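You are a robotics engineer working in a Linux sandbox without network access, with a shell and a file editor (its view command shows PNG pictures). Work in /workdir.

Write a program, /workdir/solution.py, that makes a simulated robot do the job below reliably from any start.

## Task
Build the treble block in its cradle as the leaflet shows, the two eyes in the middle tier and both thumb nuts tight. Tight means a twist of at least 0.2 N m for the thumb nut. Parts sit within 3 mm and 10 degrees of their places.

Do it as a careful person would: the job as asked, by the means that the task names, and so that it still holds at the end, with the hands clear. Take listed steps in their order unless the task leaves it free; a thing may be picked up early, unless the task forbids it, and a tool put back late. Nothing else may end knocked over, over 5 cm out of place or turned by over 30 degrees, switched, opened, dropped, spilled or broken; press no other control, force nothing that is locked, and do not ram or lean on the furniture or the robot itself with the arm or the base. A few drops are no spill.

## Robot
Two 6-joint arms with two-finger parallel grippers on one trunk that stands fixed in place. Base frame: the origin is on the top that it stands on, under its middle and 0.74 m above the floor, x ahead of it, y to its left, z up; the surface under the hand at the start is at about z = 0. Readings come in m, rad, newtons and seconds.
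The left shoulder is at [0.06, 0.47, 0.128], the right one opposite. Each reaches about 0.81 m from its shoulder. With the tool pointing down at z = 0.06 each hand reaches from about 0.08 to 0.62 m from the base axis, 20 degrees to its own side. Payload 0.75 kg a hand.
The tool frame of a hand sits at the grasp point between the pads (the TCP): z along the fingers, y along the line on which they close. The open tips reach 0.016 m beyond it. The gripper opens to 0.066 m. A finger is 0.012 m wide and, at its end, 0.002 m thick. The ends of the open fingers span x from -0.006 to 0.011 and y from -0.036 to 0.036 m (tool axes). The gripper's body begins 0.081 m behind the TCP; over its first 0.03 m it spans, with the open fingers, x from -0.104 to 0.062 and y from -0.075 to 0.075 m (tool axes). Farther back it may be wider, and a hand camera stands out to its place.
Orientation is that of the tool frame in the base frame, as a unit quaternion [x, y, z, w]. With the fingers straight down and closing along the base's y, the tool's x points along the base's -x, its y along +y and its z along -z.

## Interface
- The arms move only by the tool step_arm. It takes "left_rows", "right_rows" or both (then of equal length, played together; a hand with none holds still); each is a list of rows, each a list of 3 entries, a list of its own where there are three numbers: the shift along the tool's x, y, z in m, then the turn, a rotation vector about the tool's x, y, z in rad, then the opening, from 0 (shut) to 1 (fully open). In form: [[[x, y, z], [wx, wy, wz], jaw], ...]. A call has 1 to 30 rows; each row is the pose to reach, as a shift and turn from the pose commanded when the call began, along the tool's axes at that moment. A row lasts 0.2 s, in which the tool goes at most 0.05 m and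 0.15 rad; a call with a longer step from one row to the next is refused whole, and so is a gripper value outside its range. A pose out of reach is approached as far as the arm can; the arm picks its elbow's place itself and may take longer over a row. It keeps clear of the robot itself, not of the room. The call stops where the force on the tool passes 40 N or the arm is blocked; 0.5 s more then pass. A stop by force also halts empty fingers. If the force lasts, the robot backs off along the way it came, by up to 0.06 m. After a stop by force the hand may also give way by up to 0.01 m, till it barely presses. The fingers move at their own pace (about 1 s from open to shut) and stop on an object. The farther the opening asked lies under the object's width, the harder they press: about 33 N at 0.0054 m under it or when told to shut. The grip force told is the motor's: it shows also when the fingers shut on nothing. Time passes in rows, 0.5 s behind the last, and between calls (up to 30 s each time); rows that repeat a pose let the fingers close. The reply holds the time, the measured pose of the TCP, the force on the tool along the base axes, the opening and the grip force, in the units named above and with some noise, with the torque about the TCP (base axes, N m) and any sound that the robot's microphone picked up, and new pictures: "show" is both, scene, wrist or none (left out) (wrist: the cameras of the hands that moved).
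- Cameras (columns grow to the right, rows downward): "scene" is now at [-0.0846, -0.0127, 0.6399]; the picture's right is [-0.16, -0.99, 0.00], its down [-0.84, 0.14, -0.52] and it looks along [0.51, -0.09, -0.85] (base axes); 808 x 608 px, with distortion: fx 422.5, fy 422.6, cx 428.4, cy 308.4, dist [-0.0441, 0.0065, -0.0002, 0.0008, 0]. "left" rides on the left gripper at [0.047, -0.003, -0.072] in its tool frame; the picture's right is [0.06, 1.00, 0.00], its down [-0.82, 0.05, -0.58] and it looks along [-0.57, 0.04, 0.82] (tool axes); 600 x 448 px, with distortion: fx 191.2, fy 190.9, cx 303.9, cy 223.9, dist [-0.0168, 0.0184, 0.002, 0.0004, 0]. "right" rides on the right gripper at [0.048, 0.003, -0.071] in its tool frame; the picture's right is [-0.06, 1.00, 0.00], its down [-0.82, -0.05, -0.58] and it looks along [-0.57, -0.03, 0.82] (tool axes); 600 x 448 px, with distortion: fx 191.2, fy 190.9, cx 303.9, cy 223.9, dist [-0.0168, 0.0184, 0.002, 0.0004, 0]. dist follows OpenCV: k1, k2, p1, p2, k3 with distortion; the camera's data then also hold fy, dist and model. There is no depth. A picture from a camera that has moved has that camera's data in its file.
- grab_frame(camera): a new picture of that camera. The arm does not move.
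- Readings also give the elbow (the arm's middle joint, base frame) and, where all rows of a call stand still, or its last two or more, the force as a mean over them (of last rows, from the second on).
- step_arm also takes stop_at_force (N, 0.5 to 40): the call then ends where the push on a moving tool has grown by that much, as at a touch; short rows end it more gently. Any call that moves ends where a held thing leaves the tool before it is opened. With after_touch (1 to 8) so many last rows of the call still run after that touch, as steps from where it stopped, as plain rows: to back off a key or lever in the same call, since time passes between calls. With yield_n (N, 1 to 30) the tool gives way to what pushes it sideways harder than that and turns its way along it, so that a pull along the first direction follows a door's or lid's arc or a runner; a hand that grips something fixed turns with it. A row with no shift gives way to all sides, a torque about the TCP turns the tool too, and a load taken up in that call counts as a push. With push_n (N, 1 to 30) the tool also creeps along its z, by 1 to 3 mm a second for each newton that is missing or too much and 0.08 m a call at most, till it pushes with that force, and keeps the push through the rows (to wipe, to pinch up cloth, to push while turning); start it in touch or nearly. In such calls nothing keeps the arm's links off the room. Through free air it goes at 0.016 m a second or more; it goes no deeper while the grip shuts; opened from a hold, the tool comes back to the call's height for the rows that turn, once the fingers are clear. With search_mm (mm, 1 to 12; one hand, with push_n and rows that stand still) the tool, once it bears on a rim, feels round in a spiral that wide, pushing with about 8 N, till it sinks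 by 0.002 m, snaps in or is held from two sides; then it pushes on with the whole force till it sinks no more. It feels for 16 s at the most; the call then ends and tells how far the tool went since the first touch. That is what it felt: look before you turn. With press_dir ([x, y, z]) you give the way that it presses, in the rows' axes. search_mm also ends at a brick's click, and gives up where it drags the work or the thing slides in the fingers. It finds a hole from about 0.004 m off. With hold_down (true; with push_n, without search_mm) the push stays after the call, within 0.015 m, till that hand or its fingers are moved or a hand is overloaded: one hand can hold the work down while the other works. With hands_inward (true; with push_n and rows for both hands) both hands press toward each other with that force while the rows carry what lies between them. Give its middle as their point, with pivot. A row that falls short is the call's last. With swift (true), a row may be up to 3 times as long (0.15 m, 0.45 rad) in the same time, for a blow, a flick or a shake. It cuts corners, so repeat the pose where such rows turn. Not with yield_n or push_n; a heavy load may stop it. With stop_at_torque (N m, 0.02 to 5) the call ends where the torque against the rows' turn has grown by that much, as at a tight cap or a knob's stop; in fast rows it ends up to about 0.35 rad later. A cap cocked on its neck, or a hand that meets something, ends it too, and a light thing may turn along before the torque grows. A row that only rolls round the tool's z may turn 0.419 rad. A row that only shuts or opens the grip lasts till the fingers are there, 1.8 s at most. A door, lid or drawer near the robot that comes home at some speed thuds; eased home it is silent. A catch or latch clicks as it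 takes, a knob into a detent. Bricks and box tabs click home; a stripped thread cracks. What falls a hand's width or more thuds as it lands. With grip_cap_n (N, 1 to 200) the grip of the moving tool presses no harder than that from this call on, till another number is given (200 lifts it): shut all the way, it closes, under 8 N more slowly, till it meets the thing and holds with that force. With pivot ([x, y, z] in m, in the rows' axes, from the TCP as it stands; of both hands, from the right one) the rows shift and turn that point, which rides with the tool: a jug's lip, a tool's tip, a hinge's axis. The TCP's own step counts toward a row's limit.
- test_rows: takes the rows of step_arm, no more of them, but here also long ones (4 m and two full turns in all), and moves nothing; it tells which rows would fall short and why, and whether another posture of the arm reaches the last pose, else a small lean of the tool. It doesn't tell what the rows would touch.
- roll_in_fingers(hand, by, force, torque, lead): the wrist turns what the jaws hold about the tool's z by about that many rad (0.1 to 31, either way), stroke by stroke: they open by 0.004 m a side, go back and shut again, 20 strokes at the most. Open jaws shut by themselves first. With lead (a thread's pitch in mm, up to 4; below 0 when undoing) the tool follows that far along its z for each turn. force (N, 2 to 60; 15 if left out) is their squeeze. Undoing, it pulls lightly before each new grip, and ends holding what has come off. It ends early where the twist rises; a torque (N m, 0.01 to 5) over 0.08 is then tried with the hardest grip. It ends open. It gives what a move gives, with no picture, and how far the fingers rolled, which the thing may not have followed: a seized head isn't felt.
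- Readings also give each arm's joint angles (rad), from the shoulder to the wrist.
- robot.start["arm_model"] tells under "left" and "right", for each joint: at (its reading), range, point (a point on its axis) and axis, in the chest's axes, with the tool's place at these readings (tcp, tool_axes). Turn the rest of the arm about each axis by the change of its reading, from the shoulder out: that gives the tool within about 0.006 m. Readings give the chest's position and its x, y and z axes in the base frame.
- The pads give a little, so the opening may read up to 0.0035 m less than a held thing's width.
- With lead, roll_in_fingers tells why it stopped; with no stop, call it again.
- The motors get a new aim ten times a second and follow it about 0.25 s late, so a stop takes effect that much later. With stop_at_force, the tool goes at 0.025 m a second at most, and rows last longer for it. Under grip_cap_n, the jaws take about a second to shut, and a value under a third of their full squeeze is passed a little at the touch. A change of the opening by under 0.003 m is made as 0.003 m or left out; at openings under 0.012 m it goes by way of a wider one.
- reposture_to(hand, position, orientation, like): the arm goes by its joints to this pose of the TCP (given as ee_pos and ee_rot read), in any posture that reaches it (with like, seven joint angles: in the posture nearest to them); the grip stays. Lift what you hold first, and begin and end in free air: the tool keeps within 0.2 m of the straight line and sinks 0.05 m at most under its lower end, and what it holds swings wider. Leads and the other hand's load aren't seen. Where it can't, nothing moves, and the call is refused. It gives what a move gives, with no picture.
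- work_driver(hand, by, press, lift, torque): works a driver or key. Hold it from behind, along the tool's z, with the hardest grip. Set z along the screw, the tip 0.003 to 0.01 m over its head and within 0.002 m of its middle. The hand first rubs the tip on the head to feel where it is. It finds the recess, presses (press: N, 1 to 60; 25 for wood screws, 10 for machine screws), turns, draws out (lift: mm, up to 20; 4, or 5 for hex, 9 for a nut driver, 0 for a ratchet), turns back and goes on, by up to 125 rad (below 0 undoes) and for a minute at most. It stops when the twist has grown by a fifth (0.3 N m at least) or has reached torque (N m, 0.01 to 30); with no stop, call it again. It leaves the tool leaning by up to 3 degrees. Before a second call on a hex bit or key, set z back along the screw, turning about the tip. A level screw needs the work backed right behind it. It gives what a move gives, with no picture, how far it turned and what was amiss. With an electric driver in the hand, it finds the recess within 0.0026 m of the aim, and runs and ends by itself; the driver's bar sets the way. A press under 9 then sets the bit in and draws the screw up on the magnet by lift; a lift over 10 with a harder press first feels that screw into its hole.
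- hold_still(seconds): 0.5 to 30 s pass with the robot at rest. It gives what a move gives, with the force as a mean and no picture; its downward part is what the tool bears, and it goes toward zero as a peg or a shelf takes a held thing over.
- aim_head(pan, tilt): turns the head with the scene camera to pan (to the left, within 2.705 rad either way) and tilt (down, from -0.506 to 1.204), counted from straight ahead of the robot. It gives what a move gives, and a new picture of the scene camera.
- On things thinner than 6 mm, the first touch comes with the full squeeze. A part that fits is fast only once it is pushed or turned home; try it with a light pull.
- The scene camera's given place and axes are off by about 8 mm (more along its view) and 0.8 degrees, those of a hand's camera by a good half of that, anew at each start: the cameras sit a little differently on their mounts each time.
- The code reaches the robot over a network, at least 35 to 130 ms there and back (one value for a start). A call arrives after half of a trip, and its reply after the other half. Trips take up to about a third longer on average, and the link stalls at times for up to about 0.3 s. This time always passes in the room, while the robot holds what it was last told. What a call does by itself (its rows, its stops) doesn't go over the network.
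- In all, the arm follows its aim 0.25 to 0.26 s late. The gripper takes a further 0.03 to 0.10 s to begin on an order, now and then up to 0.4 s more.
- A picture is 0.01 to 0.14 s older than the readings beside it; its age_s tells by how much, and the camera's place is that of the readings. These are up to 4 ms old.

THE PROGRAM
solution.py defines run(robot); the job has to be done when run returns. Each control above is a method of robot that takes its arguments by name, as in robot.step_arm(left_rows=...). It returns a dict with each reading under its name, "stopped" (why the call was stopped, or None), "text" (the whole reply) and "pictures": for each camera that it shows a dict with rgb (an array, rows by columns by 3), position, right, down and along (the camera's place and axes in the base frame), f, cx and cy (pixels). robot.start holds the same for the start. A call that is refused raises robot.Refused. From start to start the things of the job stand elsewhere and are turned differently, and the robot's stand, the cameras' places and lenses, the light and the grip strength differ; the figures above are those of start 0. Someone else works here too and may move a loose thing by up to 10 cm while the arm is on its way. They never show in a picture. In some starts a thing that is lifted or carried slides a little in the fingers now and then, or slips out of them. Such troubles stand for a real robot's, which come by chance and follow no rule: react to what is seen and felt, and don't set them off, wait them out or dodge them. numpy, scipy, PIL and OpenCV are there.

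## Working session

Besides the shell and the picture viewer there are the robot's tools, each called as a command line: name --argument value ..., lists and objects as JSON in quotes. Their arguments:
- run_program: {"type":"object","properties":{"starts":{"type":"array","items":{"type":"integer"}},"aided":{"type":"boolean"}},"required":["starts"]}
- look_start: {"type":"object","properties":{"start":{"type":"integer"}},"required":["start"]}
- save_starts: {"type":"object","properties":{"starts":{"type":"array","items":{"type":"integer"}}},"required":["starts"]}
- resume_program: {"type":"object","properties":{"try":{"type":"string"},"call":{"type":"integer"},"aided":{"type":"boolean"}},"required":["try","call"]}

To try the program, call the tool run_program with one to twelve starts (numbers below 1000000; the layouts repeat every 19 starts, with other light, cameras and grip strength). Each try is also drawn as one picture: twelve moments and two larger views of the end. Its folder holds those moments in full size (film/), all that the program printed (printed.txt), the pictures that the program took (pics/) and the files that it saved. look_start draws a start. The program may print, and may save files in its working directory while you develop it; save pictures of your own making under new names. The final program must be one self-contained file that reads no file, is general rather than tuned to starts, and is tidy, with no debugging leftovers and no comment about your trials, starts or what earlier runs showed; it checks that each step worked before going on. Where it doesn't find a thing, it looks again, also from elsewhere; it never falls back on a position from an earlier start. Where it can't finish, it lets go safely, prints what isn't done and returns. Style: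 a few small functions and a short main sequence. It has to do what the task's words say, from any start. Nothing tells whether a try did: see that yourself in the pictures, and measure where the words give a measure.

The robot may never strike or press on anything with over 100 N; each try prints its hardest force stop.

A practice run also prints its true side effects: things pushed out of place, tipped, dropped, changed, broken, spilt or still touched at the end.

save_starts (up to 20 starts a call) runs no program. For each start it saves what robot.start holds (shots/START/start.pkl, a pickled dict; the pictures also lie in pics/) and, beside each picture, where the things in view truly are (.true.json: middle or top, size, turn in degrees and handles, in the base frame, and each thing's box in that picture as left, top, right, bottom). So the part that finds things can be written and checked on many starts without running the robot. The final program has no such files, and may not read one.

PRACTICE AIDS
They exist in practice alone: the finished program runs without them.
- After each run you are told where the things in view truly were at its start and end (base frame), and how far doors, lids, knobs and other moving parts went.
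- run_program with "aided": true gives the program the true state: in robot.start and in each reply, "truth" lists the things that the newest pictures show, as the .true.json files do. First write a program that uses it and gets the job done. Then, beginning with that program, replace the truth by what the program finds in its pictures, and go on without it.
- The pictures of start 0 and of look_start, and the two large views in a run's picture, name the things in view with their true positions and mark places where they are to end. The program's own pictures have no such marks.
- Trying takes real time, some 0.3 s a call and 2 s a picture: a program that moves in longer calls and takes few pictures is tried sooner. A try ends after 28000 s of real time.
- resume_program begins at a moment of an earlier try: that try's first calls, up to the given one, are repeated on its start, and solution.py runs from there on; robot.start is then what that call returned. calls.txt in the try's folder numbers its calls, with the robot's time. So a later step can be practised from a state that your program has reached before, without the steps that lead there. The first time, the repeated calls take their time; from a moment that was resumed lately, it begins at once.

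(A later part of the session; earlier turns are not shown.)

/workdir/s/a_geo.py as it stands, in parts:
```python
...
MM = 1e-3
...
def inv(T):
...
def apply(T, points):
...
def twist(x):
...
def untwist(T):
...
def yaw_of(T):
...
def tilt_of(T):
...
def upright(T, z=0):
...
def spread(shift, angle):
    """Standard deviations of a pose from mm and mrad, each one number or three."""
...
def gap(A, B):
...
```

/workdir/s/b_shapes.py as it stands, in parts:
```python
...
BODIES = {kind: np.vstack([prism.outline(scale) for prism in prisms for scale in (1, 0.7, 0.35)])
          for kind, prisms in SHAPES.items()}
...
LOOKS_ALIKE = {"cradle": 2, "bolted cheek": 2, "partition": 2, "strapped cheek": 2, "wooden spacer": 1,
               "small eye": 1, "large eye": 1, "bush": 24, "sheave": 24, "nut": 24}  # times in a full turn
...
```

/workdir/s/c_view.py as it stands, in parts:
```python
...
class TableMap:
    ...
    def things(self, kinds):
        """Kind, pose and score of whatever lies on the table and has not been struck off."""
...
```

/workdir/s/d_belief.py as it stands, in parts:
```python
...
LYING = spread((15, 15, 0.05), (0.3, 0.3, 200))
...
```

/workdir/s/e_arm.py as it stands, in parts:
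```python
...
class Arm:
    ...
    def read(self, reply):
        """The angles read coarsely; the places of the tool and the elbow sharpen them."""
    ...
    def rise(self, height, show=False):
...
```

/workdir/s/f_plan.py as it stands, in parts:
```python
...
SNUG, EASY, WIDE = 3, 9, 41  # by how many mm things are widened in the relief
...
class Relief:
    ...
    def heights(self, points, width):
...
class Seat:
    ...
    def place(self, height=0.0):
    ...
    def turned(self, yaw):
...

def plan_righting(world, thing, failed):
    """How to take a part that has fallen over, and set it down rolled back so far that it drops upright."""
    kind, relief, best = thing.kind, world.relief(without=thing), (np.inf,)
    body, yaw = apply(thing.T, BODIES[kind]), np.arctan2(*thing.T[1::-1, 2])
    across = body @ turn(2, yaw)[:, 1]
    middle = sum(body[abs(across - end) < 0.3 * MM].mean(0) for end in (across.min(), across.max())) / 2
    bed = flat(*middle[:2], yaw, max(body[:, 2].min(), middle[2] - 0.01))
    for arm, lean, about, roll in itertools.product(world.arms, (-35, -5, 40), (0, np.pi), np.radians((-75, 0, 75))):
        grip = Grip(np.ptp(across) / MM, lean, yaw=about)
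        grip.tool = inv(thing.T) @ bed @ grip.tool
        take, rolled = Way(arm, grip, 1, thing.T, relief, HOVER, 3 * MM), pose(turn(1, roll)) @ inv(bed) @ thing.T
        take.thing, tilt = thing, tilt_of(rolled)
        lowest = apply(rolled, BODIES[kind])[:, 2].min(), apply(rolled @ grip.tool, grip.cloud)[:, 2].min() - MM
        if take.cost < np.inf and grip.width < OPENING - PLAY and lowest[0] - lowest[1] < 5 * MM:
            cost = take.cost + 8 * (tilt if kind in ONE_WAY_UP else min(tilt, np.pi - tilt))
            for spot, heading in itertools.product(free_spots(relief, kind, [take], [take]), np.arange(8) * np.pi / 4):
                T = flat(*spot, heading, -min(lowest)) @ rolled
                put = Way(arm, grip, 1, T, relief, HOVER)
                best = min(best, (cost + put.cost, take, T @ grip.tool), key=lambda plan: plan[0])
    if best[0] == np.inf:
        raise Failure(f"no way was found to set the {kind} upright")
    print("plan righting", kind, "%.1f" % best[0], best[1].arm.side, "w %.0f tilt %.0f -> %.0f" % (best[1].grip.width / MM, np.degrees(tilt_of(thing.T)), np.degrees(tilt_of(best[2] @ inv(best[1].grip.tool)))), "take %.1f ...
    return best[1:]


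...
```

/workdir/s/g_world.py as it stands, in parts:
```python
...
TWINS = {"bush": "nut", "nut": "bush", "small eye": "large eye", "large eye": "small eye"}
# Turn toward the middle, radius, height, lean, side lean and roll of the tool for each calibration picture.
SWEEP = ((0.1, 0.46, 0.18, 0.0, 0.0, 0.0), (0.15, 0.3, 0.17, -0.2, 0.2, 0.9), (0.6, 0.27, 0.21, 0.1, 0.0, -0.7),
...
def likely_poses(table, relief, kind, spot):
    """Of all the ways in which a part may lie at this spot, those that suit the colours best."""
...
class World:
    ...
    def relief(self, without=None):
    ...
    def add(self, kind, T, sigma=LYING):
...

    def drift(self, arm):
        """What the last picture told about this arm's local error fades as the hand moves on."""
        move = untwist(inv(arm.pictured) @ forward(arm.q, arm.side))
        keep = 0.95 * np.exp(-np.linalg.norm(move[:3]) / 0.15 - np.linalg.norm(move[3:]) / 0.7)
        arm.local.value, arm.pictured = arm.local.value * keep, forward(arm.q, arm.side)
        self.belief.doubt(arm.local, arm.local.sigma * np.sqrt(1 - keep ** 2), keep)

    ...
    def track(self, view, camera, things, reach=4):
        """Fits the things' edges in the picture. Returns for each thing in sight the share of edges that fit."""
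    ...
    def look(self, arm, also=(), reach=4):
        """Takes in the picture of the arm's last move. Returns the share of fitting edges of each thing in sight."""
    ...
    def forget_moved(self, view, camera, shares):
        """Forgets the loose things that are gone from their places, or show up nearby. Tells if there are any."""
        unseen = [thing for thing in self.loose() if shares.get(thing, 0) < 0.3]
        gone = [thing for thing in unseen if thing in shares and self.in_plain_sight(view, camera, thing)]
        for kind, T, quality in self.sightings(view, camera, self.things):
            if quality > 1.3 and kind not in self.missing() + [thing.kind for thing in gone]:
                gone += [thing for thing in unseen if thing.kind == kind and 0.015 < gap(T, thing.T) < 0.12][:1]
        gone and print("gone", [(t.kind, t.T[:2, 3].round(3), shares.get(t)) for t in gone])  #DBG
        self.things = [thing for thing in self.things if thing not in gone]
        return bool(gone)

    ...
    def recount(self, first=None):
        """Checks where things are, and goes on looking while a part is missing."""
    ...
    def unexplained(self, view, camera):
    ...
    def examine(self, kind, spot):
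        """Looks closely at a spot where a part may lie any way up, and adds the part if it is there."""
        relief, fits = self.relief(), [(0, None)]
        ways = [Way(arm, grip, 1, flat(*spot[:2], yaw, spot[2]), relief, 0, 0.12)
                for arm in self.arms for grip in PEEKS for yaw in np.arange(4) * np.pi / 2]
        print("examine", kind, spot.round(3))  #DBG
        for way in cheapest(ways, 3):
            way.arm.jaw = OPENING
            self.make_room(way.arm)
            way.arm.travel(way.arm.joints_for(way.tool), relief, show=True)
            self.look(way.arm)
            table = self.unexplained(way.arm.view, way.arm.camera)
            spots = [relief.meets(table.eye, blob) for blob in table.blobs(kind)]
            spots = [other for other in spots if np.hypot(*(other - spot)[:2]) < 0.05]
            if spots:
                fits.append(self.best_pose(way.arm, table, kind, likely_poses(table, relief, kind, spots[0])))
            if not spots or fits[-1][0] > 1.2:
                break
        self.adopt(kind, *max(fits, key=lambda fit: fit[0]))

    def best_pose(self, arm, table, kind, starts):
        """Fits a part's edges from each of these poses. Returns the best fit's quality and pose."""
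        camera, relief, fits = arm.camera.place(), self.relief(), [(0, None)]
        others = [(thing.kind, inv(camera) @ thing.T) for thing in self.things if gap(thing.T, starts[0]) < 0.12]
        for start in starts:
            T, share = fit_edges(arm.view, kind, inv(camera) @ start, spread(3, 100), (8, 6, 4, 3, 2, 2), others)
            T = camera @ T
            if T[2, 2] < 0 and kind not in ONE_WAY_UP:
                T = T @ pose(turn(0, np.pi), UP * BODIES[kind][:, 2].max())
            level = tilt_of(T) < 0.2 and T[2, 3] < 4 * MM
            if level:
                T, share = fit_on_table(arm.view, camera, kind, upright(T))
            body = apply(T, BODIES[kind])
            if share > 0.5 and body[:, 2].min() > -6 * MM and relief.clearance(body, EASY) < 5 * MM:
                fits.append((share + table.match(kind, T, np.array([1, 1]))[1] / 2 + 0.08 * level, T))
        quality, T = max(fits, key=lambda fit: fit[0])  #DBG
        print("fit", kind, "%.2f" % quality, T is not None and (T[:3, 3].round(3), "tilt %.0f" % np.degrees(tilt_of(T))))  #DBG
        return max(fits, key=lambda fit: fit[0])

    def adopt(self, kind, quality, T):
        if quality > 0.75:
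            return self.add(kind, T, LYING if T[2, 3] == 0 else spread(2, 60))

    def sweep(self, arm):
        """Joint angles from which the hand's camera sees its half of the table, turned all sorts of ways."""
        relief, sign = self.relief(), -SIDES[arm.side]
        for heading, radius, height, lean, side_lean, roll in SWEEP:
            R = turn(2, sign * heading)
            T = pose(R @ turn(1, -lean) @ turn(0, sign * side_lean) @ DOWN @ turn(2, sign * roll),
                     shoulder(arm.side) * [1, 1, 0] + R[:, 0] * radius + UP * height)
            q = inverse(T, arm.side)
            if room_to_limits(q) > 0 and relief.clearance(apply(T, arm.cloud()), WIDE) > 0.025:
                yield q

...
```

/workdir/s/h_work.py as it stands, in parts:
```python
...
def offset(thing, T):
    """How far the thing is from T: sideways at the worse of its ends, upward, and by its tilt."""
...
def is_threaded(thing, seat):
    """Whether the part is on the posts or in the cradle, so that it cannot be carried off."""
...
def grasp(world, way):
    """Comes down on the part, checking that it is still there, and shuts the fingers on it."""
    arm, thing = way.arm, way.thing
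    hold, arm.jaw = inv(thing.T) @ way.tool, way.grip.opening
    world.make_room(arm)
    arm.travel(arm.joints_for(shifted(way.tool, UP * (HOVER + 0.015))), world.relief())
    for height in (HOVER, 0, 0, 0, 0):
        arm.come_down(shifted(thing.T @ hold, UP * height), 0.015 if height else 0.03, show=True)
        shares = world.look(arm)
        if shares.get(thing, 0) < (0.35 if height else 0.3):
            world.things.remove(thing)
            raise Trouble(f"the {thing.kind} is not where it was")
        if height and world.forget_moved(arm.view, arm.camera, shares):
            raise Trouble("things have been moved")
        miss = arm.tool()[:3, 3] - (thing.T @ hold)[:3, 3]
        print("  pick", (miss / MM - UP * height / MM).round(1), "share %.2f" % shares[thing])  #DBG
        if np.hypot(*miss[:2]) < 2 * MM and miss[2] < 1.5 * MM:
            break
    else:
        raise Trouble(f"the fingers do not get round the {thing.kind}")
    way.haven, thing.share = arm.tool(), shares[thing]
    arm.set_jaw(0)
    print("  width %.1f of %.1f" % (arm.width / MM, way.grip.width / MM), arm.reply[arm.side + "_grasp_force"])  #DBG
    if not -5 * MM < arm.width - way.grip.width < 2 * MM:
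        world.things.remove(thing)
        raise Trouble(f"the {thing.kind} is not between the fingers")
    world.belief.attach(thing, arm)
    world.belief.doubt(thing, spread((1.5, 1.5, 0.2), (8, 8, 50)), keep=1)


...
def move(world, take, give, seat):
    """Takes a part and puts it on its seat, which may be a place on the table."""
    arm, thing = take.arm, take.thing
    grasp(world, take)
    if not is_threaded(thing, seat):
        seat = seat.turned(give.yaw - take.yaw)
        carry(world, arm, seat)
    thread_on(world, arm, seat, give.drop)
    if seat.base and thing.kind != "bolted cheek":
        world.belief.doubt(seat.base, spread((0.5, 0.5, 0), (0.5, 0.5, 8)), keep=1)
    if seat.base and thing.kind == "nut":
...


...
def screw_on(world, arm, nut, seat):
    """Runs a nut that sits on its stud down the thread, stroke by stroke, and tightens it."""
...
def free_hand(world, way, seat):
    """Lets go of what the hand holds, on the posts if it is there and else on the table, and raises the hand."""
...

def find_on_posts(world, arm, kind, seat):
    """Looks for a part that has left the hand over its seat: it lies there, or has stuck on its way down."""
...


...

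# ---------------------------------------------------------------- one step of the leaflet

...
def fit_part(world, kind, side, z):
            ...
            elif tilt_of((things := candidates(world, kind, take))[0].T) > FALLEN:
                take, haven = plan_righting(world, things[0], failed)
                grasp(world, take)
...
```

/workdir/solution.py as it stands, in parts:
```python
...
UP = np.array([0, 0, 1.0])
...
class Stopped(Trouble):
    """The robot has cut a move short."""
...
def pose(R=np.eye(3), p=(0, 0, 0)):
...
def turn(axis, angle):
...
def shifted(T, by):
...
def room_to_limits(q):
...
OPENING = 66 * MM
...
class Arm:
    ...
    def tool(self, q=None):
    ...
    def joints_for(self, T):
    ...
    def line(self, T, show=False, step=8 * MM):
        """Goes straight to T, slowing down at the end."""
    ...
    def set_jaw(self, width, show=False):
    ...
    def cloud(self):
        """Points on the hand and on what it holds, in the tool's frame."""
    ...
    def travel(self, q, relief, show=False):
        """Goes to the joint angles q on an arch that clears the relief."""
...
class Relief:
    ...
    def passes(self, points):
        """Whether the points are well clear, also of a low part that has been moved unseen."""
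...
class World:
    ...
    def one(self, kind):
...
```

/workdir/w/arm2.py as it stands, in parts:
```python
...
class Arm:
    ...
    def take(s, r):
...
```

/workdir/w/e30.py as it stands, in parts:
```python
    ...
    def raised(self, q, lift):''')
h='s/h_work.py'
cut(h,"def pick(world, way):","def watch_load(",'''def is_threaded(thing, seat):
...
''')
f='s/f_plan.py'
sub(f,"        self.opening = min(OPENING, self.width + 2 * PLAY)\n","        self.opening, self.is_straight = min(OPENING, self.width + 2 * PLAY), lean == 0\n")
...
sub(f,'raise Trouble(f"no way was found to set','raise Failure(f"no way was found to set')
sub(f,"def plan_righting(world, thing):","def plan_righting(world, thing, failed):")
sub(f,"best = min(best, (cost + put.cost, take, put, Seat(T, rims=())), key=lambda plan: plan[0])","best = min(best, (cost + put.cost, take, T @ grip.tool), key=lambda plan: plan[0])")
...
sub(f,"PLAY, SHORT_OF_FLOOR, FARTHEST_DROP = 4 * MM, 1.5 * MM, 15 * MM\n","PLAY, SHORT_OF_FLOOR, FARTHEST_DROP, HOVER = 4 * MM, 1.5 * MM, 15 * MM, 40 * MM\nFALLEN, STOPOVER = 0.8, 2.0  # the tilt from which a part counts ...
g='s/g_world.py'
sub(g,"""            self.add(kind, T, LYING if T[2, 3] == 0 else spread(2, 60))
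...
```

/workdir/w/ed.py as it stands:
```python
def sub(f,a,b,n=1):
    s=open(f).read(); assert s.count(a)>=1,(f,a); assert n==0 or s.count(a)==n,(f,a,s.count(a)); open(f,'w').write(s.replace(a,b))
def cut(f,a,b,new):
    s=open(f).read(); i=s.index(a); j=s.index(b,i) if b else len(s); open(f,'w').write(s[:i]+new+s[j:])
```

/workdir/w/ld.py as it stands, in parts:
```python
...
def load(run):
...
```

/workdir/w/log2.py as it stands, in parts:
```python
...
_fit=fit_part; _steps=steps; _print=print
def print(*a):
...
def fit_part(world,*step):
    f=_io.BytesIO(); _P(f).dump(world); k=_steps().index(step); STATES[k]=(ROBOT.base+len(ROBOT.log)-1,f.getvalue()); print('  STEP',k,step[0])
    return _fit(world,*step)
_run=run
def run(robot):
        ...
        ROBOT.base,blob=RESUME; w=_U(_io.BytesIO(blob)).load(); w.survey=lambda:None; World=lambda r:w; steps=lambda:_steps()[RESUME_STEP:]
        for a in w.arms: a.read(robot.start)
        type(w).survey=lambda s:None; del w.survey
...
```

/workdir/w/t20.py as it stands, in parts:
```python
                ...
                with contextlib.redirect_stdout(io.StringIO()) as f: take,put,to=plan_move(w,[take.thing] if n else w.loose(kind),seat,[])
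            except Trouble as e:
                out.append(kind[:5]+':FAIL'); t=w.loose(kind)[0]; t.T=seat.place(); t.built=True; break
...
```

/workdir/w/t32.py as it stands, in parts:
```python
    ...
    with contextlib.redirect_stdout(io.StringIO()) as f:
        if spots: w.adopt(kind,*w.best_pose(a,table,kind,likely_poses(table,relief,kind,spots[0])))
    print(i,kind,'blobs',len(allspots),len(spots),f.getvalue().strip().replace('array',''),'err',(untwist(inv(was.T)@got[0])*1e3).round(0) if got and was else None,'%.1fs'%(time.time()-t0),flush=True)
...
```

```bash
cd /workdir && cat > w/e31.py <<'E'
import sys; sys.path.insert(0,'w')
from ed import *
h='s/h_work.py'; f='s/f_plan.py'; g='s/g_world.py'
sub(h,"""    grasp(world, take)
    if not is_threaded(thing, seat):
        seat = seat.turned(give.yaw - take.yaw)
""","""    grasp(world, take)
    if is_threaded(thing, seat):
        step = 2 * np.pi / LOOKS_ALIKE[thing.kind]
        seat = seat.turned(step * round(yaw_of(inv(seat.place()) @ thing.place()) / step))
    else:
        seat = seat.turned(give.yaw - take.yaw)
""")
cut(h,"def find_on_posts(","# ---------------------------------------------------------------- one step",'''def find_on_posts(world, way, seat):
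    """Looks for a part that has left the hand over its seat: it lies there, or has stuck on its way down."""
    arm, kind = way.arm, way.thing.kind
    world.forget(way.thing)
    world.look(arm)
    tilts = 0.2 * np.array([[0, 0], [1, 0], [-1, 0], [0, 1], [0, -1]])
    starts = [seat.place(height) @ twist(np.r_[0, 0, 0, tilt, 0])
              for height in np.arange(-4 * MM, seat.rims[0] + 4 * MM, 4 * MM) for tilt in tilts]
    quality, T = world.best_pose(arm, world.unexplained(arm.view, arm.camera), kind, starts)
    if quality > FAIR_FIT and T[2, 3] > seat.place(-8 * MM)[2, 3]:
        thing = way.thing = world.add(kind, T, spread(2, 60))
        world.track(arm.view, arm.camera, [thing])
        print("on posts", kind, (untwist(inv(seat.place()) @ thing.T) * 1e3).round(1))  #DBG
        if kind == "nut" and is_threaded(thing, seat):
            screw_on(world, arm, thing, seat)
            thing.built = True
            arm.rise(0.03, show=True)
        else:
            aside, high, tilt = offset(thing, seat.place())
            thing.built = aside < 3 * MM and high < 2.5 * MM and tilt < 0.05


def recover(world, way, seat):
    """Frees the hand and finds out where things are now."""
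    free_hand(world, way, seat)
    if gap(way.thing.T, seat.place()) < 0.025 and not way.thing.built:
        find_on_posts(world, way, seat)
    world.recount(way.arm)


''')
sub(h,"world.things.remove(thing)","world.forget(thing)",0)
sub(h,"plan_righting(world, things[0], failed)","plan_righting(world, things[0])")
s=open(h).read().rstrip('\n')+'\n'; open(h,'w').write(s)
sub(f,"def plan_righting(world, thing, failed):","def plan_righting(world, thing):")
sub(f,'"""How to take a part that has fallen over, and set it down rolled back so far that it drops upright."""','"""How to take a part that has fallen over, and where the tool lets it go, rolled back so far that it drops upright."""')
cut(g,"    def adopt(self, kind, quality, T):","    def sweep(","")
sub(g,"""        self.adopt(kind, *max(fits, key=lambda fit: fit[0]))
""","""        quality, T = max(fits, key=lambda fit: fit[0])
        if quality > FAIR_FIT:
            self.add(kind, T, LYING if T[2, 3] == 0 else spread(2, 60))
""")
sub(g,"if not spots or fits[-1][0] > 1.2:","if not spots or fits[-1][0] > GOOD_FIT:")
sub(g,"# Turn toward the middle,","FAIR_FIT, GOOD_FIT = 0.75, 1.2  # the share of edges that fit, plus half the score of the colours\n# Turn toward the middle,")
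sub(g,"    def drift(self, arm):","""    def forget(self, *things):
        self.things = [thing for thing in self.things if thing not in things]

    def drift(self, arm):""")
sub(g,"        self.things = [thing for thing in self.things if thing not in gone]\n","        self.forget(*gone)\n")
sub(g,"""            level = tilt_of(T) < 0.2 and T[2, 3] < 4 * MM
""","""            propped = relief.heights(apply(T, BODIES[kind]), SNUG).any()
            level = tilt_of(T) < (0.15 if propped else 0.6) and T[2, 3] < 4 * MM
""")
sub('w/t20.py',"except Trouble as e","except Failure as e")
sub('w/t32.py',"if spots: w.adopt(kind,*w.best_pose(a,table,kind,likely_poses(table,relief,kind,spots[0])))","""if spots:
            q_,T_=w.best_pose(a,table,kind,likely_poses(table,relief,kind,spots[0]))
            if q_>FAIR_FIT: got.append(T_)""")
E
python3 w/e31.py && ./mk && cat w/dev.py | head -40 && (python3 w/t20.py 0 1 2 3 4 5 6 7 8 9 > /tmp/p1.txt 2>&1 & python3 w/t20.py 10 11 12 13 14 15 16 17 18 > /tmp/p2.txt 2>&1; wait; cat /tmp/p1.txt /tmp/p2.txt)
```

```text
import sys,glob,pickle,json,time; sys.path.insert(0,'/workdir/w')
from plot import *
def _src(upto='z'): return ''.join(open(f).read() for f in sorted(glob.glob('/workdir/s/[a-z]_*.py')) if f.split('/')[-1][0]<=upto)
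exec(compile(_src(),'src','exec')); open('/workdir/w/src','w').write(_src())
np.set_printoptions(precision=3, suppress=True, linewidth=170)
NAME={'block partition':'partition','block sheave':'sheave','sheave bush':'bush','large eye spacer':'large eye','small eye spacer':'small eye','thumb nut':'nut'}
OFF={'wooden spacer':3,'large eye':22.7,'small eye':15.7}
def truth(tr): return [(NAME.get(t['name'],t['name']),flat(*t['centre'][:2],np.radians(t['yaw']),t['foot_top_z'][0])@flat(-OFF.get(NAME.get(t['name'],t['name']),0)*MM)) for t in tr]
def draw(v,bodies,scale=2,box=None,col=(255,0,255),gamma=1):
    x0,y0,x1,y1=box or (0,0,v.rgb.shape[1],v.rgb.shape[0])
    im=v.rgb[y0:y1,x0:x1,::-1].copy(); im[v.free[y0:y1,x0:x1]==0,0]+=25
    im=cv2.resize((np.clip(im/255,0,1)**gamma*255).astype(np.uint8),None,fx=scale,fy=scale,interpolation=cv2.INTER_CUBIC)
    for i,(k,T) in enumerate(bodies):
        e=visible_edges(v,k,T,bodies[:i]+bodies[i+1:])
        for u in (v.pixels(apply(T,e[:,:3]))-[x0,y0]+.5)*scale-.5: cv2.circle(im,tuple(np.round(u*8).astype(int)),5,col,-1,cv2.LINE_AA,3)
    return im
def loadlog(run): return pickle.load(open(glob.glob(f'/workdir/runs/{run}*/log.pkl')[0],'rb'))
def unpack(r):
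    r=dict(r); r['pictures']={c:{**p,'rgb':cv2.imdecode(p['rgb'],1)} for c,p in r.get('pictures',{}).items()}; return r
class Replay:
    class Refused(Exception): pass
    def __init__(s,run): s.log=loadlog(run); s.start=unpack(s.log[0][2]); s.i=0
    def __getattr__(s,name):
        def call(**kw):
            want=kw.get('show','none')!='none'
            s.i+=1
            if s.i>=len(s.log): raise StopIteration
            while name=='step_arm' and want and not s.log[s.i][2]['pictures'] and len(s.log[s.i][1].get('left_rows',s.log[s.i][1].get('right_rows',[])))==30: s.i+=1
            assert s.log[s.i][0]==name,(s.i,name,s.log[s.i][0])
            return unpack(s.log[s.i][2])
        return call
0 [ 0.39  -0.069] 4s bolte:r1.9/w12/-25 woode:l3.3/w28/-35 woode*:l5.6/w28/-5 woode:r3.1/w54/-15 bush:r2.7/w19/-35 sheav:r0.7/w52/5 parti:r0.9/w58/5 small*:l5.4/w53/15 small:r1.9/w53/-25 large*:l7.2/w54/-5 large:r2.7/w54/-5 bush:r0.7/w19/5 sheav:r0.6/w52/-5 parti*:l23.1/w58/25 parti:r0.8/w58/5 woode:l3.4/w28/-35 woode*:l3.3/w28/-5 woode:r0.6/w28/-5 bush:r0.8/w19/5 sheav:r2.7/w52/-35 strap:r0.8/w58/5 nut:r15.9/w25/-0 nut:r0.5/w25/-0
1 [0.391 0.13 ] 8s bolte:l0.5/w12/-5 woode:l3.0/w54/-15 woode:l3.2/w54/-5/d1 bush:l3.1/w19/-5/d6 sheav:l0.7/w52/-5 parti:l1.6/w58/-15 small:l1.3/w53/-15 large:l2.8/w54/-5 bush*:r3.1/w19/-5 bush:l0.5/w19/-5 sheav:l2.0/w52/-25 parti*:r3.2/w58/-5 parti:l0.6/w58/-5 woode:l0.7/w28/-5 woode*:l3.5/w28/-15 woode:l0.8/w28/5 bush*:r3.7/w19/-15 bush:l0.6/w19/-5 sheav*:r4.5/w52/-25 sheav:l0.6/w52/-5 strap:l0.6/w58/-5 nut*:r3.0/w25/-0 nut:l0.5/w25/-0 nut*:r4.7/w25/-25 nut:l0.7/w25/-0
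2 [0.39 0.03] 3s bolte:l1.1/w12/-15 woode:l2.8/w28/-35 woode:l3.1/w28/-35 bush:l3.2/w19/-35 sheav:l2.7/w52/5 parti:r2.2/w58/-25 small:l1.2/w53/-5 large:l8.0/w54/15/d1 bush:r1.7/w19/-25 sheav:r1.7/w52/-25 parti:r2.4/w58/-25 woode:l0.8/w28/5 woode:l3.2/w28/-35 bush:r2.3/w19/-25 sheav:r2.2/w52/-25 strap:l1.4/w58/-15 nut*:r3.2/w25/-0 nut:l0.7/w25/-0 nut:r15.6/w25/-0
3 [ 0.39  -0.021] 3s bolte:l1.9/w12/-25 woode:l2.9/w28/-35 woode:r3.0/w54/-15 bush:r2.8/w19/-35 sheav:r4.2/w52/-15/d8 parti:r1.8/w58/-15 small:l1.0/w53/-15 large:l6.1/w54/-35/d2 bush:r1.1/w19/-15 sheav:r1.0/w52/-15 parti:l8.6/w58/25 woode:r3.9/w54/-25 woode*:l3.7/w28/-15 woode:r0.8/w28/5 bush:r1.2/w19/-15 sheav:r1.1/w52/-15 strap:l2.3/w58/-25 nut*:r18.7/w25/-0 nut:l16.2/w25/-0 nut:r1.3/w25/-0
4 [0.34  0.079] 3s bolte:l0.5/w12/-5 woode:l2.9/w28/-35 woode:l2.8/w28/-35 bush:l2.8/w19/-35 sheav:l0.5/w52/-5 parti:l0.5/w58/-5 small:l1.0/w53/-15 large:l3.7/w54/5 bush:l1.1/w19/5 sheav:r2.9/w52/-25 parti:r2.7/w58/-35 woode:l0.6/w28/-5 woode:l1.0/w28/-5 bush:r3.0/w19/-25 sheav:r3.1/w52/-25 strap:l0.5/w58/-5 nut*:r3.0/w25/-0 nut:l0.5/w25/-0 nut*:r3.6/w25/-0 nut:l1.0/w25/-0
5 [ 0.389 -0.021] 4s bolte:l2.1/w12/-25 woode:l2.9/w28/-35 woode:r3.3/w28/-35 bush:l3.0/w19/-35 sheav:r4.2/w52/-15/d8 parti:r1.0/w58/-15 small:l1.1/w53/-15 large*:l7.5/w54/-5 large:r2.9/w54/-5 bush:r1.2/w19/-15 sheav:r1.0/w52/-15 parti:r1.3/w58/-15 woode:l1.2/w28/-15 woode*:l3.2/w28/-5 woode:r0.8/w28/5 bush:r1.2/w19/-15 sheav:r1.2/w52/-15 strap:l22.5/w58/25 nut*:r18.8/w25/-0 nut:l16.2/w25/-0 nut:r1.4/w25/-0
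6 [ 0.388 -0.069] 3s bolte:l3.1/w12/-35 woode:l3.2/w28/-35 woode*:l5.5/w28/-5 woode:r3.0/w54/-15 bush:r2.7/w19/-35 sheav:r0.6/w52/-5 parti:r0.8/w58/-5 small:l3.0/w53/-35 large:r2.7/w54/-5 bush:r0.7/w19/-5 sheav:r0.7/w52/5 parti:r0.8/w58/5 woode:l3.2/w28/-35 woode*:l3.1/w28/-5 woode:r0.6/w28/-5 bush:r0.7/w19/5 sheav:l3.3/w52/-35 strap:l3.1/w58/-35 nut:r16.1/w25/-0 nut:r0.6/w25/-0
7 [ 0.391 -0.022] 2s bolte:l1.8/w12/-25 woode:l2.8/w28/-35 woode:r3.2/w54/5/d1 bush:r2.8/w19/-35 sheav:r4.2/w52/-15/d8 parti:r1.0/w58/-15 small:l1.0/w53/-15 large*:l7.3/w54/-5 large:r2.9/w54/5 bush:r1.0/w19/-15 sheav:r1.2/w52/-15 parti:r1.5/w58/15 woode:l1.6/w28/-15 woode:l5.4/w54/-35 bush:r1.0/w19/-15 sheav:r1.3/w52/-15 strap:l1.9/w58/-25 nut:l16.0/w25/-0 nut:r1.4/w25/-0
8 [0.392 0.031] 3s bolte:l1.0/w12/-15 woode:l3.1/w54/-15 woode:l4.5/w28/-35 bush:l3.1/w19/-35 sheav*:r5.3/w52/-5 sheav:l2.8/w52/5 parti:l1.1/w58/-15 small:l1.2/w53/-15 large:l3.6/w54/-25 bush:r2.2/w19/-25 sheav:r1.8/w52/-25 parti:r2.5/w58/-25 woode:l1.7/w28/15 woode:l3.8/w54/-25 bush:r2.1/w19/-25 sheav:r1.8/w52/-25 strap:l1.2/w58/-15 nut*:r3.2/w25/-0 nut:l0.7/w25/-0 nut:r14.9/w25/-0
9 [ 0.341 -0.019] 3s bolte:l1.2/w12/-15 woode:l2.7/w28/-35 woode:r3.1/w54/5/d1 bush:r2.7/w19/-35 sheav:r0.7/w52/5 parti:r1.0/w58/-5 small:l1.3/w53/5 large:l4.3/w54/-25 bush:r0.8/w19/5 sheav:r0.8/w52/-5 parti:r1.1/w58/-5 woode:l1.0/w28/5 woode*:l7.3/w54/-35 woode:r0.6/w28/-5 bush:r1.3/w19/-15 sheav:r0.9/w52/-5 strap:l1.8/w58/15 nut*:r4.3/w25/-0 nut:l1.8/w25/-0 nut:r0.6/w25/-0
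10 [0.337 0.079] 6s bolte:l0.5/w12/-5 woode:l2.8/w28/-35 woode:r3.0/w28/-35 bush*:r5.4/w19/-5 bush:l3.0/w19/-5/d6 sheav*:r3.0/w52/-5 sheav:l0.6/w52/-5 parti:l1.7/w58/-15 small:l0.8/w53/-15 large:l2.9/w54/-5 bush:r2.9/w19/-25 sheav:l1.5/w52/15 parti:r3.2/w58/-35 woode:l0.6/w28/-5 woode*:l4.3/w28/-25 woode:l0.8/w28/5 bush:r3.0/w19/25 sheav:r2.7/w52/-25 strap:l0.5/w58/-5 nut*:r3.0/w25/-0 nut:l0.5/w25/-0 nut*:r3.5/w25/-0 nut:l0.9/w25/-0
11 [ 0.338 -0.017] 4s bolte:l1.1/w12/-15 woode:l2.8/w28/-35 woode:r3.3/w28/-35 bush:r2.7/w19/-35 sheav:r0.7/w52/5 parti:r1.1/w58/-5 small:l0.9/w53/-15 large:l4.3/w54/-25 bush:r0.7/w19/5 sheav:r1.0/w52/5 parti:r1.1/w58/-5 woode:l0.7/w28/-5 woode*:l3.3/w28/-5 woode:r0.6/w28/-5 bush:r0.9/w19/-5 sheav:l1.2/w52/-15 strap:l2.5/w58/25 nut*:r3.9/w25/-0 nut:l1.4/w25/-0 nut:r0.6/w25/-0
12 [0.289 0.03 ] 2s bolte:l0.4/w12/-5 woode:l2.8/w28/-35 woode:l3.7/w54/5/d1 bush:r2.8/w19/-35 sheav:r2.7/w52/5 parti:l0.8/w58/-5 small:l1.1/w53/-15 large:l2.9/w54/5 bush:l0.7/w19/-5 sheav:r1.3/w52/-15 parti:r1.3/w58/-15 woode:l0.5/w28/-5 woode:l2.8/w28/-15 bush:r1.1/w19/-15 sheav:r1.3/w52/-15 strap:l0.7/w58/-5 nut:l0.5/w25/-0 nut:r0.5/w25/-0
13 [ 0.389 -0.07 ] 3s bolte:l3.1/w12/-35 woode:r3.2/w28/-35 woode:r3.2/w28/-35 bush:r1.9/w19/-25 sheav:r0.7/w52/-5 parti:r0.8/w58/5 small:l2.9/w53/-35 large*:l7.1/w54/-5 large:r2.6/w54/-5 bush:r0.6/w19/-5 sheav:r0.8/w52/5 parti:r0.8/w58/5 woode:l4.3/w54/-25 woode*:l3.5/w28/5 woode:r0.7/w28/-5 bush:r0.8/w19/-5 sheav:l3.4/w52/-35 strap:l3.1/w58/-35 nut:r16.1/w25/-0 nut:r0.5/w25/-0
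14 [ 0.389 -0.12 ] 6s bolte:r1.5/w12/15 woode:r3.3/w28/-35 woode:r4.7/w54/-15 bush:r2.8/w19/-35 sheav:r0.7/w52/5 parti:r0.5/w58/-5 small*:l3.8/w53/-5 small:r1.3/w53/-15 large*:l7.3/w54/-5 large:r2.6/w54/-5 bush:r0.5/w19/-5 sheav:r0.5/w52/-5 parti:r0.7/w58/-5 woode*:l3.2/w28/-5 woode:r0.8/w28/5 woode*:l4.0/w28/15 woode:r0.5/w28/-5 bush:r1.6/w19/-25 sheav:r0.6/w52/-5 strap*:l8.3/w58/-35 strap:r0.7/w58/-5 nut:r0.7/w25/-0 nut:r0.6/w25/-0
15 [0.389 0.03 ] 3s bolte:l1.2/w12/-15 woode:l2.8/w28/-35 woode:l3.3/w28/-35 bush:r3.6/w19/-35 sheav:l2.7/w52/5 parti:r2.1/w58/-25 small:l1.2/w53/-5 large*:l9.6/w54/-25 large:r3.6/w54/-15 bush:r1.7/w19/-25 sheav:r1.7/w52/-25 parti:r2.3/w58/-25 woode:l0.7/w28/-5 woode:l3.8/w54/-25 bush:l2.5/w19/-15 sheav:r2.1/w52/-25 strap:l19.0/w58/25 nut*:r3.2/w25/-0 nut:l0.7/w25/-0 nut:r15.3/w25/-0
16 [ 0.389 -0.07 ] 4s bolte:l3.1/w12/-35 woode:l3.2/w28/-35 woode:r3.1/w54/5/d1 bush:r1.9/w19/-25 sheav:r0.7/w52/-5 parti:r0.8/w58/5 small:l3.0/w53/-35 large*:l7.2/w54/-5 large:r2.6/w54/-5 bush:r1.0/w19/-5 sheav:r0.7/w52/-5 parti:r1.1/w58/-5 woode:l4.2/w54/-25 woode*:l11.0/w54/-25 woode:r0.6/w28/-5 bush:r7.4/w19/-35 sheav:r0.8/w52/-5 strap:r0.8/w58/5 nut:r19.7/w25/-0 nut*:r3.6/w25/-15 nut:r0.5/w25/-0
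17 [ 0.34  -0.069] 3s bolte:l2.0/w12/-25 woode:l2.9/w28/-35 woode:r3.0/w28/-35 bush:r2.8/w19/-35 sheav:r0.5/w52/-5 parti:r0.5/w58/-5 small:r3.3/w53/25 large:l6.0/w54/-35/d2 bush:r0.6/w19/-5 sheav:r0.5/w52/-5 parti:r0.8/w58/5 woode:r1.4/w28/-15 woode*:l5.3/w28/5 woode:r0.5/w28/-5 bush:r1.2/w19/-15 sheav:r0.5/w52/-5 strap:l2.8/w58/-25 nut:r3.0/w25/-0 nut*:r3.9/w25/-25 nut:r0.5/w25/-0
18 [ 0.389 -0.07 ] 3s bolte:l3.2/w12/-35 woode:r3.2/w28/-35 woode*:l5.6/w28/-5 woode:r3.0/w54/-15 bush:r1.9/w19/-25 sheav:r0.6/w52/-5 parti:r0.8/w58/5 small:l2.8/w53/-35 large*:l7.1/w54/-5 large:r2.6/w54/-5 bush:r0.6/w19/-5 sheav:r0.7/w52/-5 parti:r7.2/w58/-35 woode:l3.6/w28/-35 woode*:l3.4/w28/5 woode:r0.5/w28/-5 bush:r0.7/w19/-5 sheav:r0.7/w52/-5 strap:l3.6/w58/-35 nut:r16.1/w25/-0 nut:none
```

```bash
cd /workdir && python3 - <<'E'
import sys; sys.path.insert(0,'w')
from ed import *
l='w/log2.py'
sub(l,"    return _fit(world,*step)\n","""    CUR[0]=k
    return _fit(world,*step)
CUR=[0]; FAULTS={}; FAULT_X=.36; _carry=carry
def carry(world,arm,seat):
    f=FAULTS.pop(CUR[0],None) if world.one('cradle').T[0,3]<FAULT_X else None
    if not f: return _carry(world,arm,seat)
    arm.line(shifted(arm.tool(arm.goal),UP*.03)); rel=world.relief()
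    above=seat.place(seat.rims[0]+.02)@inv(arm.load.T); T=arm.tool(arm.goal+f[0]*(arm.joints_for(above)-arm.goal)); T[2,3]=max(T[2,3],f[2])
    c=[T@pose(turn(ax,s*np.radians(f[1]))) for ax in(1,0) for s in(1,-1)]; T=max(c,key=lambda T:min(room_to_limits(arm.joints_for(T)),.3))
    while not rel.passes(apply(T,arm.cloud())): T=shifted(T,UP*.005)
    arm.travel(arm.joints_for(T),rel); print('PRACTICE DROP',arm.load.kind,arm.load.place()[:3,3].round(3)); arm.set_jaw(OPENING); arm.set_jaw(0)
    raise Stopped('practice drop')
""")
sub(l,"for a in w.arms: a.read(robot.start)","for a in w.arms: a.read(robot.start); a.push=np.zeros(6)")
sub('mk',"python3 -m py_compile",'[ -n "$X" ] && echo "$X" >> solution.py\npython3 -m py_compile')
E
X='FAULTS={1:(.2,50,.1),3:(.95,0,.1),4:(.3,60,.1),5:(.9,0,.1),6:(.2,60,.1),7:(.8,0,.1),8:(.2,70,.08),16:(.2,70,.1),17:(.5,60,.1)}' ./mk && tail -3 solution.py; python3 -m pyflakes solution.py 2>/dev/null | head
```

```text
        _pk.dump(ROBOT.log,open('log.pkl','wb')); _pk.dump(LOOKS,open('looks.pkl','wb')); _pk.dump(STATES,open('states.pkl','wb'))
        open('detail.txt','w').write('\n'.join(DETAIL)+'\n'); _print('real %.0f cpu %.0f'%(_tm.time()-t,_tm.process_time()))
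FAULTS={1:(.2,50,.1),3:(.95,0,.1),4:(.3,60,.1),5:(.9,0,.1),6:(.2,60,.1),7:(.8,0,.1),8:(.2,70,.08),16:(.2,70,.1),17:(.5,60,.1)}
```

run_program --starts '[41,47]' --aided true

```text
start 41: the program ran to its end; ended at 2153 s after 652 calls; force stops 0; side effects: none; picture: runs/029_start41/film.png
truly, at the start (base frame, m): bolted cheek middle [0.55, 0.389, 0.054], turned -78.0 degrees; wooden spacer middle [0.151, -0.149, 0.009], turned 14.0 degrees; wooden spacer middle [0.317, -0.021, 0.009], turned -26.0 degrees; sheave bush middle [0.383, -0.305, 0.008], turned 72.0 degrees; block sheave middle [0.294, -0.322, 0.008], turned 13.0 degrees; block partition middle [0.509, 0.075, 0.005], turned -152.0 degrees; large eye spacer middle [0.459, 0.197, 0.009], turned 10.0 degrees; small eye spacer middle [0.236, 0.094, 0.009], turned -155.0 degrees; sheave bush middle [0.512, -0.23, 0.008], turned -2.0 degrees; block sheave middle [0.272, -0.454, 0.008], turned -135.0 degrees; block partition middle [0.49, -0.104, 0.005], turned -121.0 degrees; wooden spacer middle [0.157, 0.223, 0.009], turned 127.0 degrees; wooden spacer middle [0.135, 0.34, 0.009], turned 35.0 degrees; sheave bush middle [0.258, -0.03, 0.008], turned 26.0 degrees; block sheave middle [0.501, -0.381, 0.008], turned -63.0 degrees; strapped cheek middle [0.331, 0.17, 0.007], turned -79.0 degrees
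truly, at the end (base frame, m): bolted cheek middle [0.39, -0.02, 0.066], turned -91.0 degrees; wooden spacer middle [0.389, -0.069, 0.032], turned -92.0 degrees; wooden spacer middle [0.391, 0.028, 0.086], turned 89.0 degrees; block sheave middle [0.39, -0.02, 0.032], turned -108.0 degrees; block partition middle [0.39, -0.02, 0.073], turned 89.0 degrees; large eye spacer middle [0.388, -0.088, 0.059], turned -92.0 degrees; small eye spacer middle [0.391, 0.041, 0.059], turned 90.0 degrees; sheave bush middle [0.39, -0.02, 0.086], turned -31.0 degrees; block sheave middle [0.39, -0.02, 0.059], turned 136.0 degrees; block partition middle [0.39, -0.02, 0.046], turned -91.0 degrees; wooden spacer middle [0.391, 0.029, 0.032], turned 89.0 degrees; wooden spacer middle [0.389, -0.069, 0.086], turned -91.0 degrees; block sheave middle [0.39, -0.02, 0.087], turned -139.0 degrees; strapped cheek middle [0.39, -0.02, 0.102], turned -91.0 degrees; thumb nut middle [0.389, -0.066, 0.115], turned 126.0 degrees; thumb nut middle [0.391, 0.026, 0.115], turned -93.0 degrees
  -6.5 -14.3  -0.1] [ 3.9  1.3 11.1]
[381 L148] wiggle sheave 0 5.7 [  1.3  -0.4   5.1  -7.4 -12.9  -2.4] [-8.  -9.6  5.4]
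[384 L149] not seated sheave [ 0.3 -0.3  3.8 -2.8 -2.1 -0. ] share 0.88
[387 L150] not seated sheave [ 0.3 -0.3  3.9 -1.9 -1.5 -0. ] share 0.86
[390 L151] not seated sheave [ 0.4 -0.1  3.8 -2.5 -4.1 -0. ] share 0.86
[392 L151] Trying again, as the sheave does not lie in its place
[394 L152] fit sheave 1.06 (array([ 0.389, -0.017,  0.085]), 'tilt 7')
[394 L152] on posts sheave [ -0.2  -0.3   6.6 -15.6  59.   -2.6]
[408 L156] not seated sheave [ -0.6  -0.4   3.8 -11.7   4.8  -0.3] share 0.87
[411 L157] not seated sheave [-0.5 -0.1  3.8 -9.8  4.4 -0.2] share 0.80
[414 L158] not seated sheave [ -0.5  -0.2   3.8 -13.6   4.   -0.3] share 0.81
[416 L158] Trying again, as the sheave does not lie in its place
[418 L159] fit sheave 1.07 (array([ 0.389, -0.017,  0.084]), 'tilt 3')
[418 L159] on posts sheave [-1.5 -0.3  5.5 -7.  58.1 -2.7]
[428 L163] wiggle sheave 0 5.3 [  0.9  -0.4   4.6 -10.3 -15.    3.9] [ 1.  -0.3 15.4]
[429 L164] wiggle sheave 0 4.6 [ 1.3 -0.5  3.8 -7.2 -7.3  2.7] [-5.4 -9.4  8.4]
[432 L165] not seated sheave [ 1.  -0.3  3.7 -8.7  0.1  0.2] share 0.84
[435 L166] not seated sheave [ 0.9 -0.3  3.8 -6.3 -0.5  0.1] share 0.87
[438 L167] not seated sheave [ 0.8 -0.2  3.9 -6.8  0.6  0. ] share 0.86
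[440 L167] Trying again, as the sheave does not lie in its place
[442 L168] fit sheave 1.06 (array([ 0.389, -0.015,  0.083]), 'tilt 1')
[442 L168] on posts sheave [ 0.3  0.   4.1 -4.7  4.4 -0.1]
[453 L172] wiggle sheave 0 3.8 [-1.8 -1.   2.9  3.1  7.5 -2.3] [-2.1  1.7 13.2]
[455 L173] not seated sheave [-1.2 -0.4  3.2  5.9  8.8 -0.1] share 0.84
[458 L174] not seated sheave [-1.2 -0.4  3.3  5.6  9.1  0.1] share 0.78
[461 L175] not seated sheave [-1.3 -0.3  3.2  5.1  8.8  0. ] share 0.80
[463 L175] Trying again, as the sheave does not lie in its place
[465 L176] fit sheave 1.05 (array([ 0.39 , -0.017,  0.082]), 'tilt 1')
[465 L176] on posts sheave [-0.7 -0.2  3.4  8.9  7.8  2.7]
[479 L180] not seated sheave [ 0.4 -0.1  3.4  0.1 -5.5  0.1] share 0.85
[482 L181] not seated sheave [  0.5  -0.    3.3  -0.8 -13.7  -0.1] share 0.83
[502 L190] wiggle strapped cheek 3 8.2 [-0.5 -0.1 -0.7  4.4  2.7 -1.8] [-12.   12.6  -2.7]
[530 L201] slid? nut 0.83 0.55 [ 0.7  0.1 -0.8  1.7 41.3  0.2]
[589 L214] tight after 10 5.5 [0.24 0.26 0.29] 29.3
[646 L230] tight after 8 4.7 [0.28] 29.3
[648 L230] The block is built and both nuts are tight.
real 3937 cpu 87

start 47: the program ran to its end; ended at 489 s after 126 calls; force stops 0; side effects: none; picture: runs/029_start47/film.png
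truly, at the start (base frame, m): bolted cheek middle [0.45, 0.158, 0.054], turned -144.0 degrees; wooden spacer middle [0.141, 0.365, 0.009], turned -53.0 degrees; wooden spacer middle [0.251, 0.323, 0.009], turned 12.0 degrees; sheave bush middle [0.055, -0.271, 0.008], turned 68.0 degrees; block sheave middle [0.257, -0.357, 0.008], turned 140.0 degrees; block partition middle [0.375, -0.248, 0.005], turned -78.0 degrees; large eye spacer middle [0.383, 0.332, 0.009], turned -65.0 degrees; small eye spacer middle [0.171, 0.143, 0.009], turned 12.0 degrees; sheave bush middle [0.155, 0.047, 0.008], turned 143.0 degrees; block sheave middle [0.113, -0.129, 0.008], turned 67.0 degrees; block partition middle [0.492, -0.236, 0.005], turned -98.0 degrees; wooden spacer middle [0.226, -0.015, 0.009], turned -151.0 degrees; wooden spacer middle [0.186, 0.24, 0.009], turned 171.0 degrees; sheave bush middle [0.62, -0.308, 0.008], turned 110.0 degrees; block sheave middle [0.243, -0.114, 0.008], turned -30.0 degrees; strapped cheek middle [0.276, 0.161, 0.007], turned -70.0 degrees
truly, at the end (base frame, m): bolted cheek middle [0.341, -0.02, 0.066], turned -90.0 degrees; wooden spacer middle [0.141, 0.365, 0.009], turned -53.0 degrees; wooden spacer middle [0.251, 0.323, 0.009], turned 12.0 degrees; sheave bush middle [0.318, -0.025, 0.032], turned 160.0 degrees; block sheave middle [0.257, -0.357, 0.008], turned 140.0 degrees; block partition middle [0.375, -0.248, 0.005], turned -78.0 degrees; large eye spacer middle [0.383, 0.332, 0.009], turned -65.0 degrees; small eye spacer middle [0.171, 0.143, 0.009], turned 13.0 degrees; sheave bush middle [0.155, 0.047, 0.008], turned 143.0 degrees; block sheave middle [0.113, -0.129, 0.008], turned 67.0 degrees; block partition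 middle [0.492, -0.236, 0.005], turned -98.0 degrees; wooden spacer middle [0.341, -0.068, 0.033], turned -90.0 degrees; wooden spacer middle [0.341, 0.03, 0.033], turned 90.0 degrees; sheave bush middle [0.62, -0.308, 0.008], turned 110.0 degrees; block sheave middle [0.243, -0.114, 0.008], turned -30.0 degrees; strapped cheek middle [0.276, 0.161, 0.007], turned -70.0 degrees
[57 L10] PRACTICE DROP wooden spacer [0.214 0.18  0.083]
[59 L10] Trying again, as practice drop
[62 L11] examine wooden spacer [0.339 0.077 0.008]
[64 L12] examine wooden spacer [0.17  0.221 0.008]
[66 L13] fit wooden spacer 1.35 (array([0.172, 0.222, 0.   ]), 'tilt 0')
[81 L20] wiggle wooden spacer 0 5.2 [-0.4 -0.5  5.  -2.9  3.5  6.4] [-3.5  5.1  7.6]
[83 L21] wiggle wooden spacer 0 4.8 [-0.6 -0.3  5.1 -3.6 -0.3  1.5] [ 0.7 -1.5 14.4]
[104 L29] wiggle wooden spacer 1 4.7 [-0.6  0.6  3.2  0.7  5.4 -5.1] [2.1 0.5 8.8]
[116 L32] PRACTICE DROP bush [ 0.326 -0.023  0.123]
[118 L32] Trying again, as practice drop
[121 L33] fit bush 0.67 (array([ 0.341, -0.014,  0.051]), 'tilt 27')
[121 L34] examine bush [ 0.318 -0.02   0.031]
[122 L35] fit bush 1.35 (array([ 0.309, -0.019,  0.007]), 'tilt 48')
[122 L35] Stopped, as no way was found to set the bush upright. Not fitted: bush, sheave, partition, small eye, large eye, bush, sheave, partition, wooden spacer, wooden spacer, bush, sheave, strapped cheek, nut, nut
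real 410 cpu 40
```

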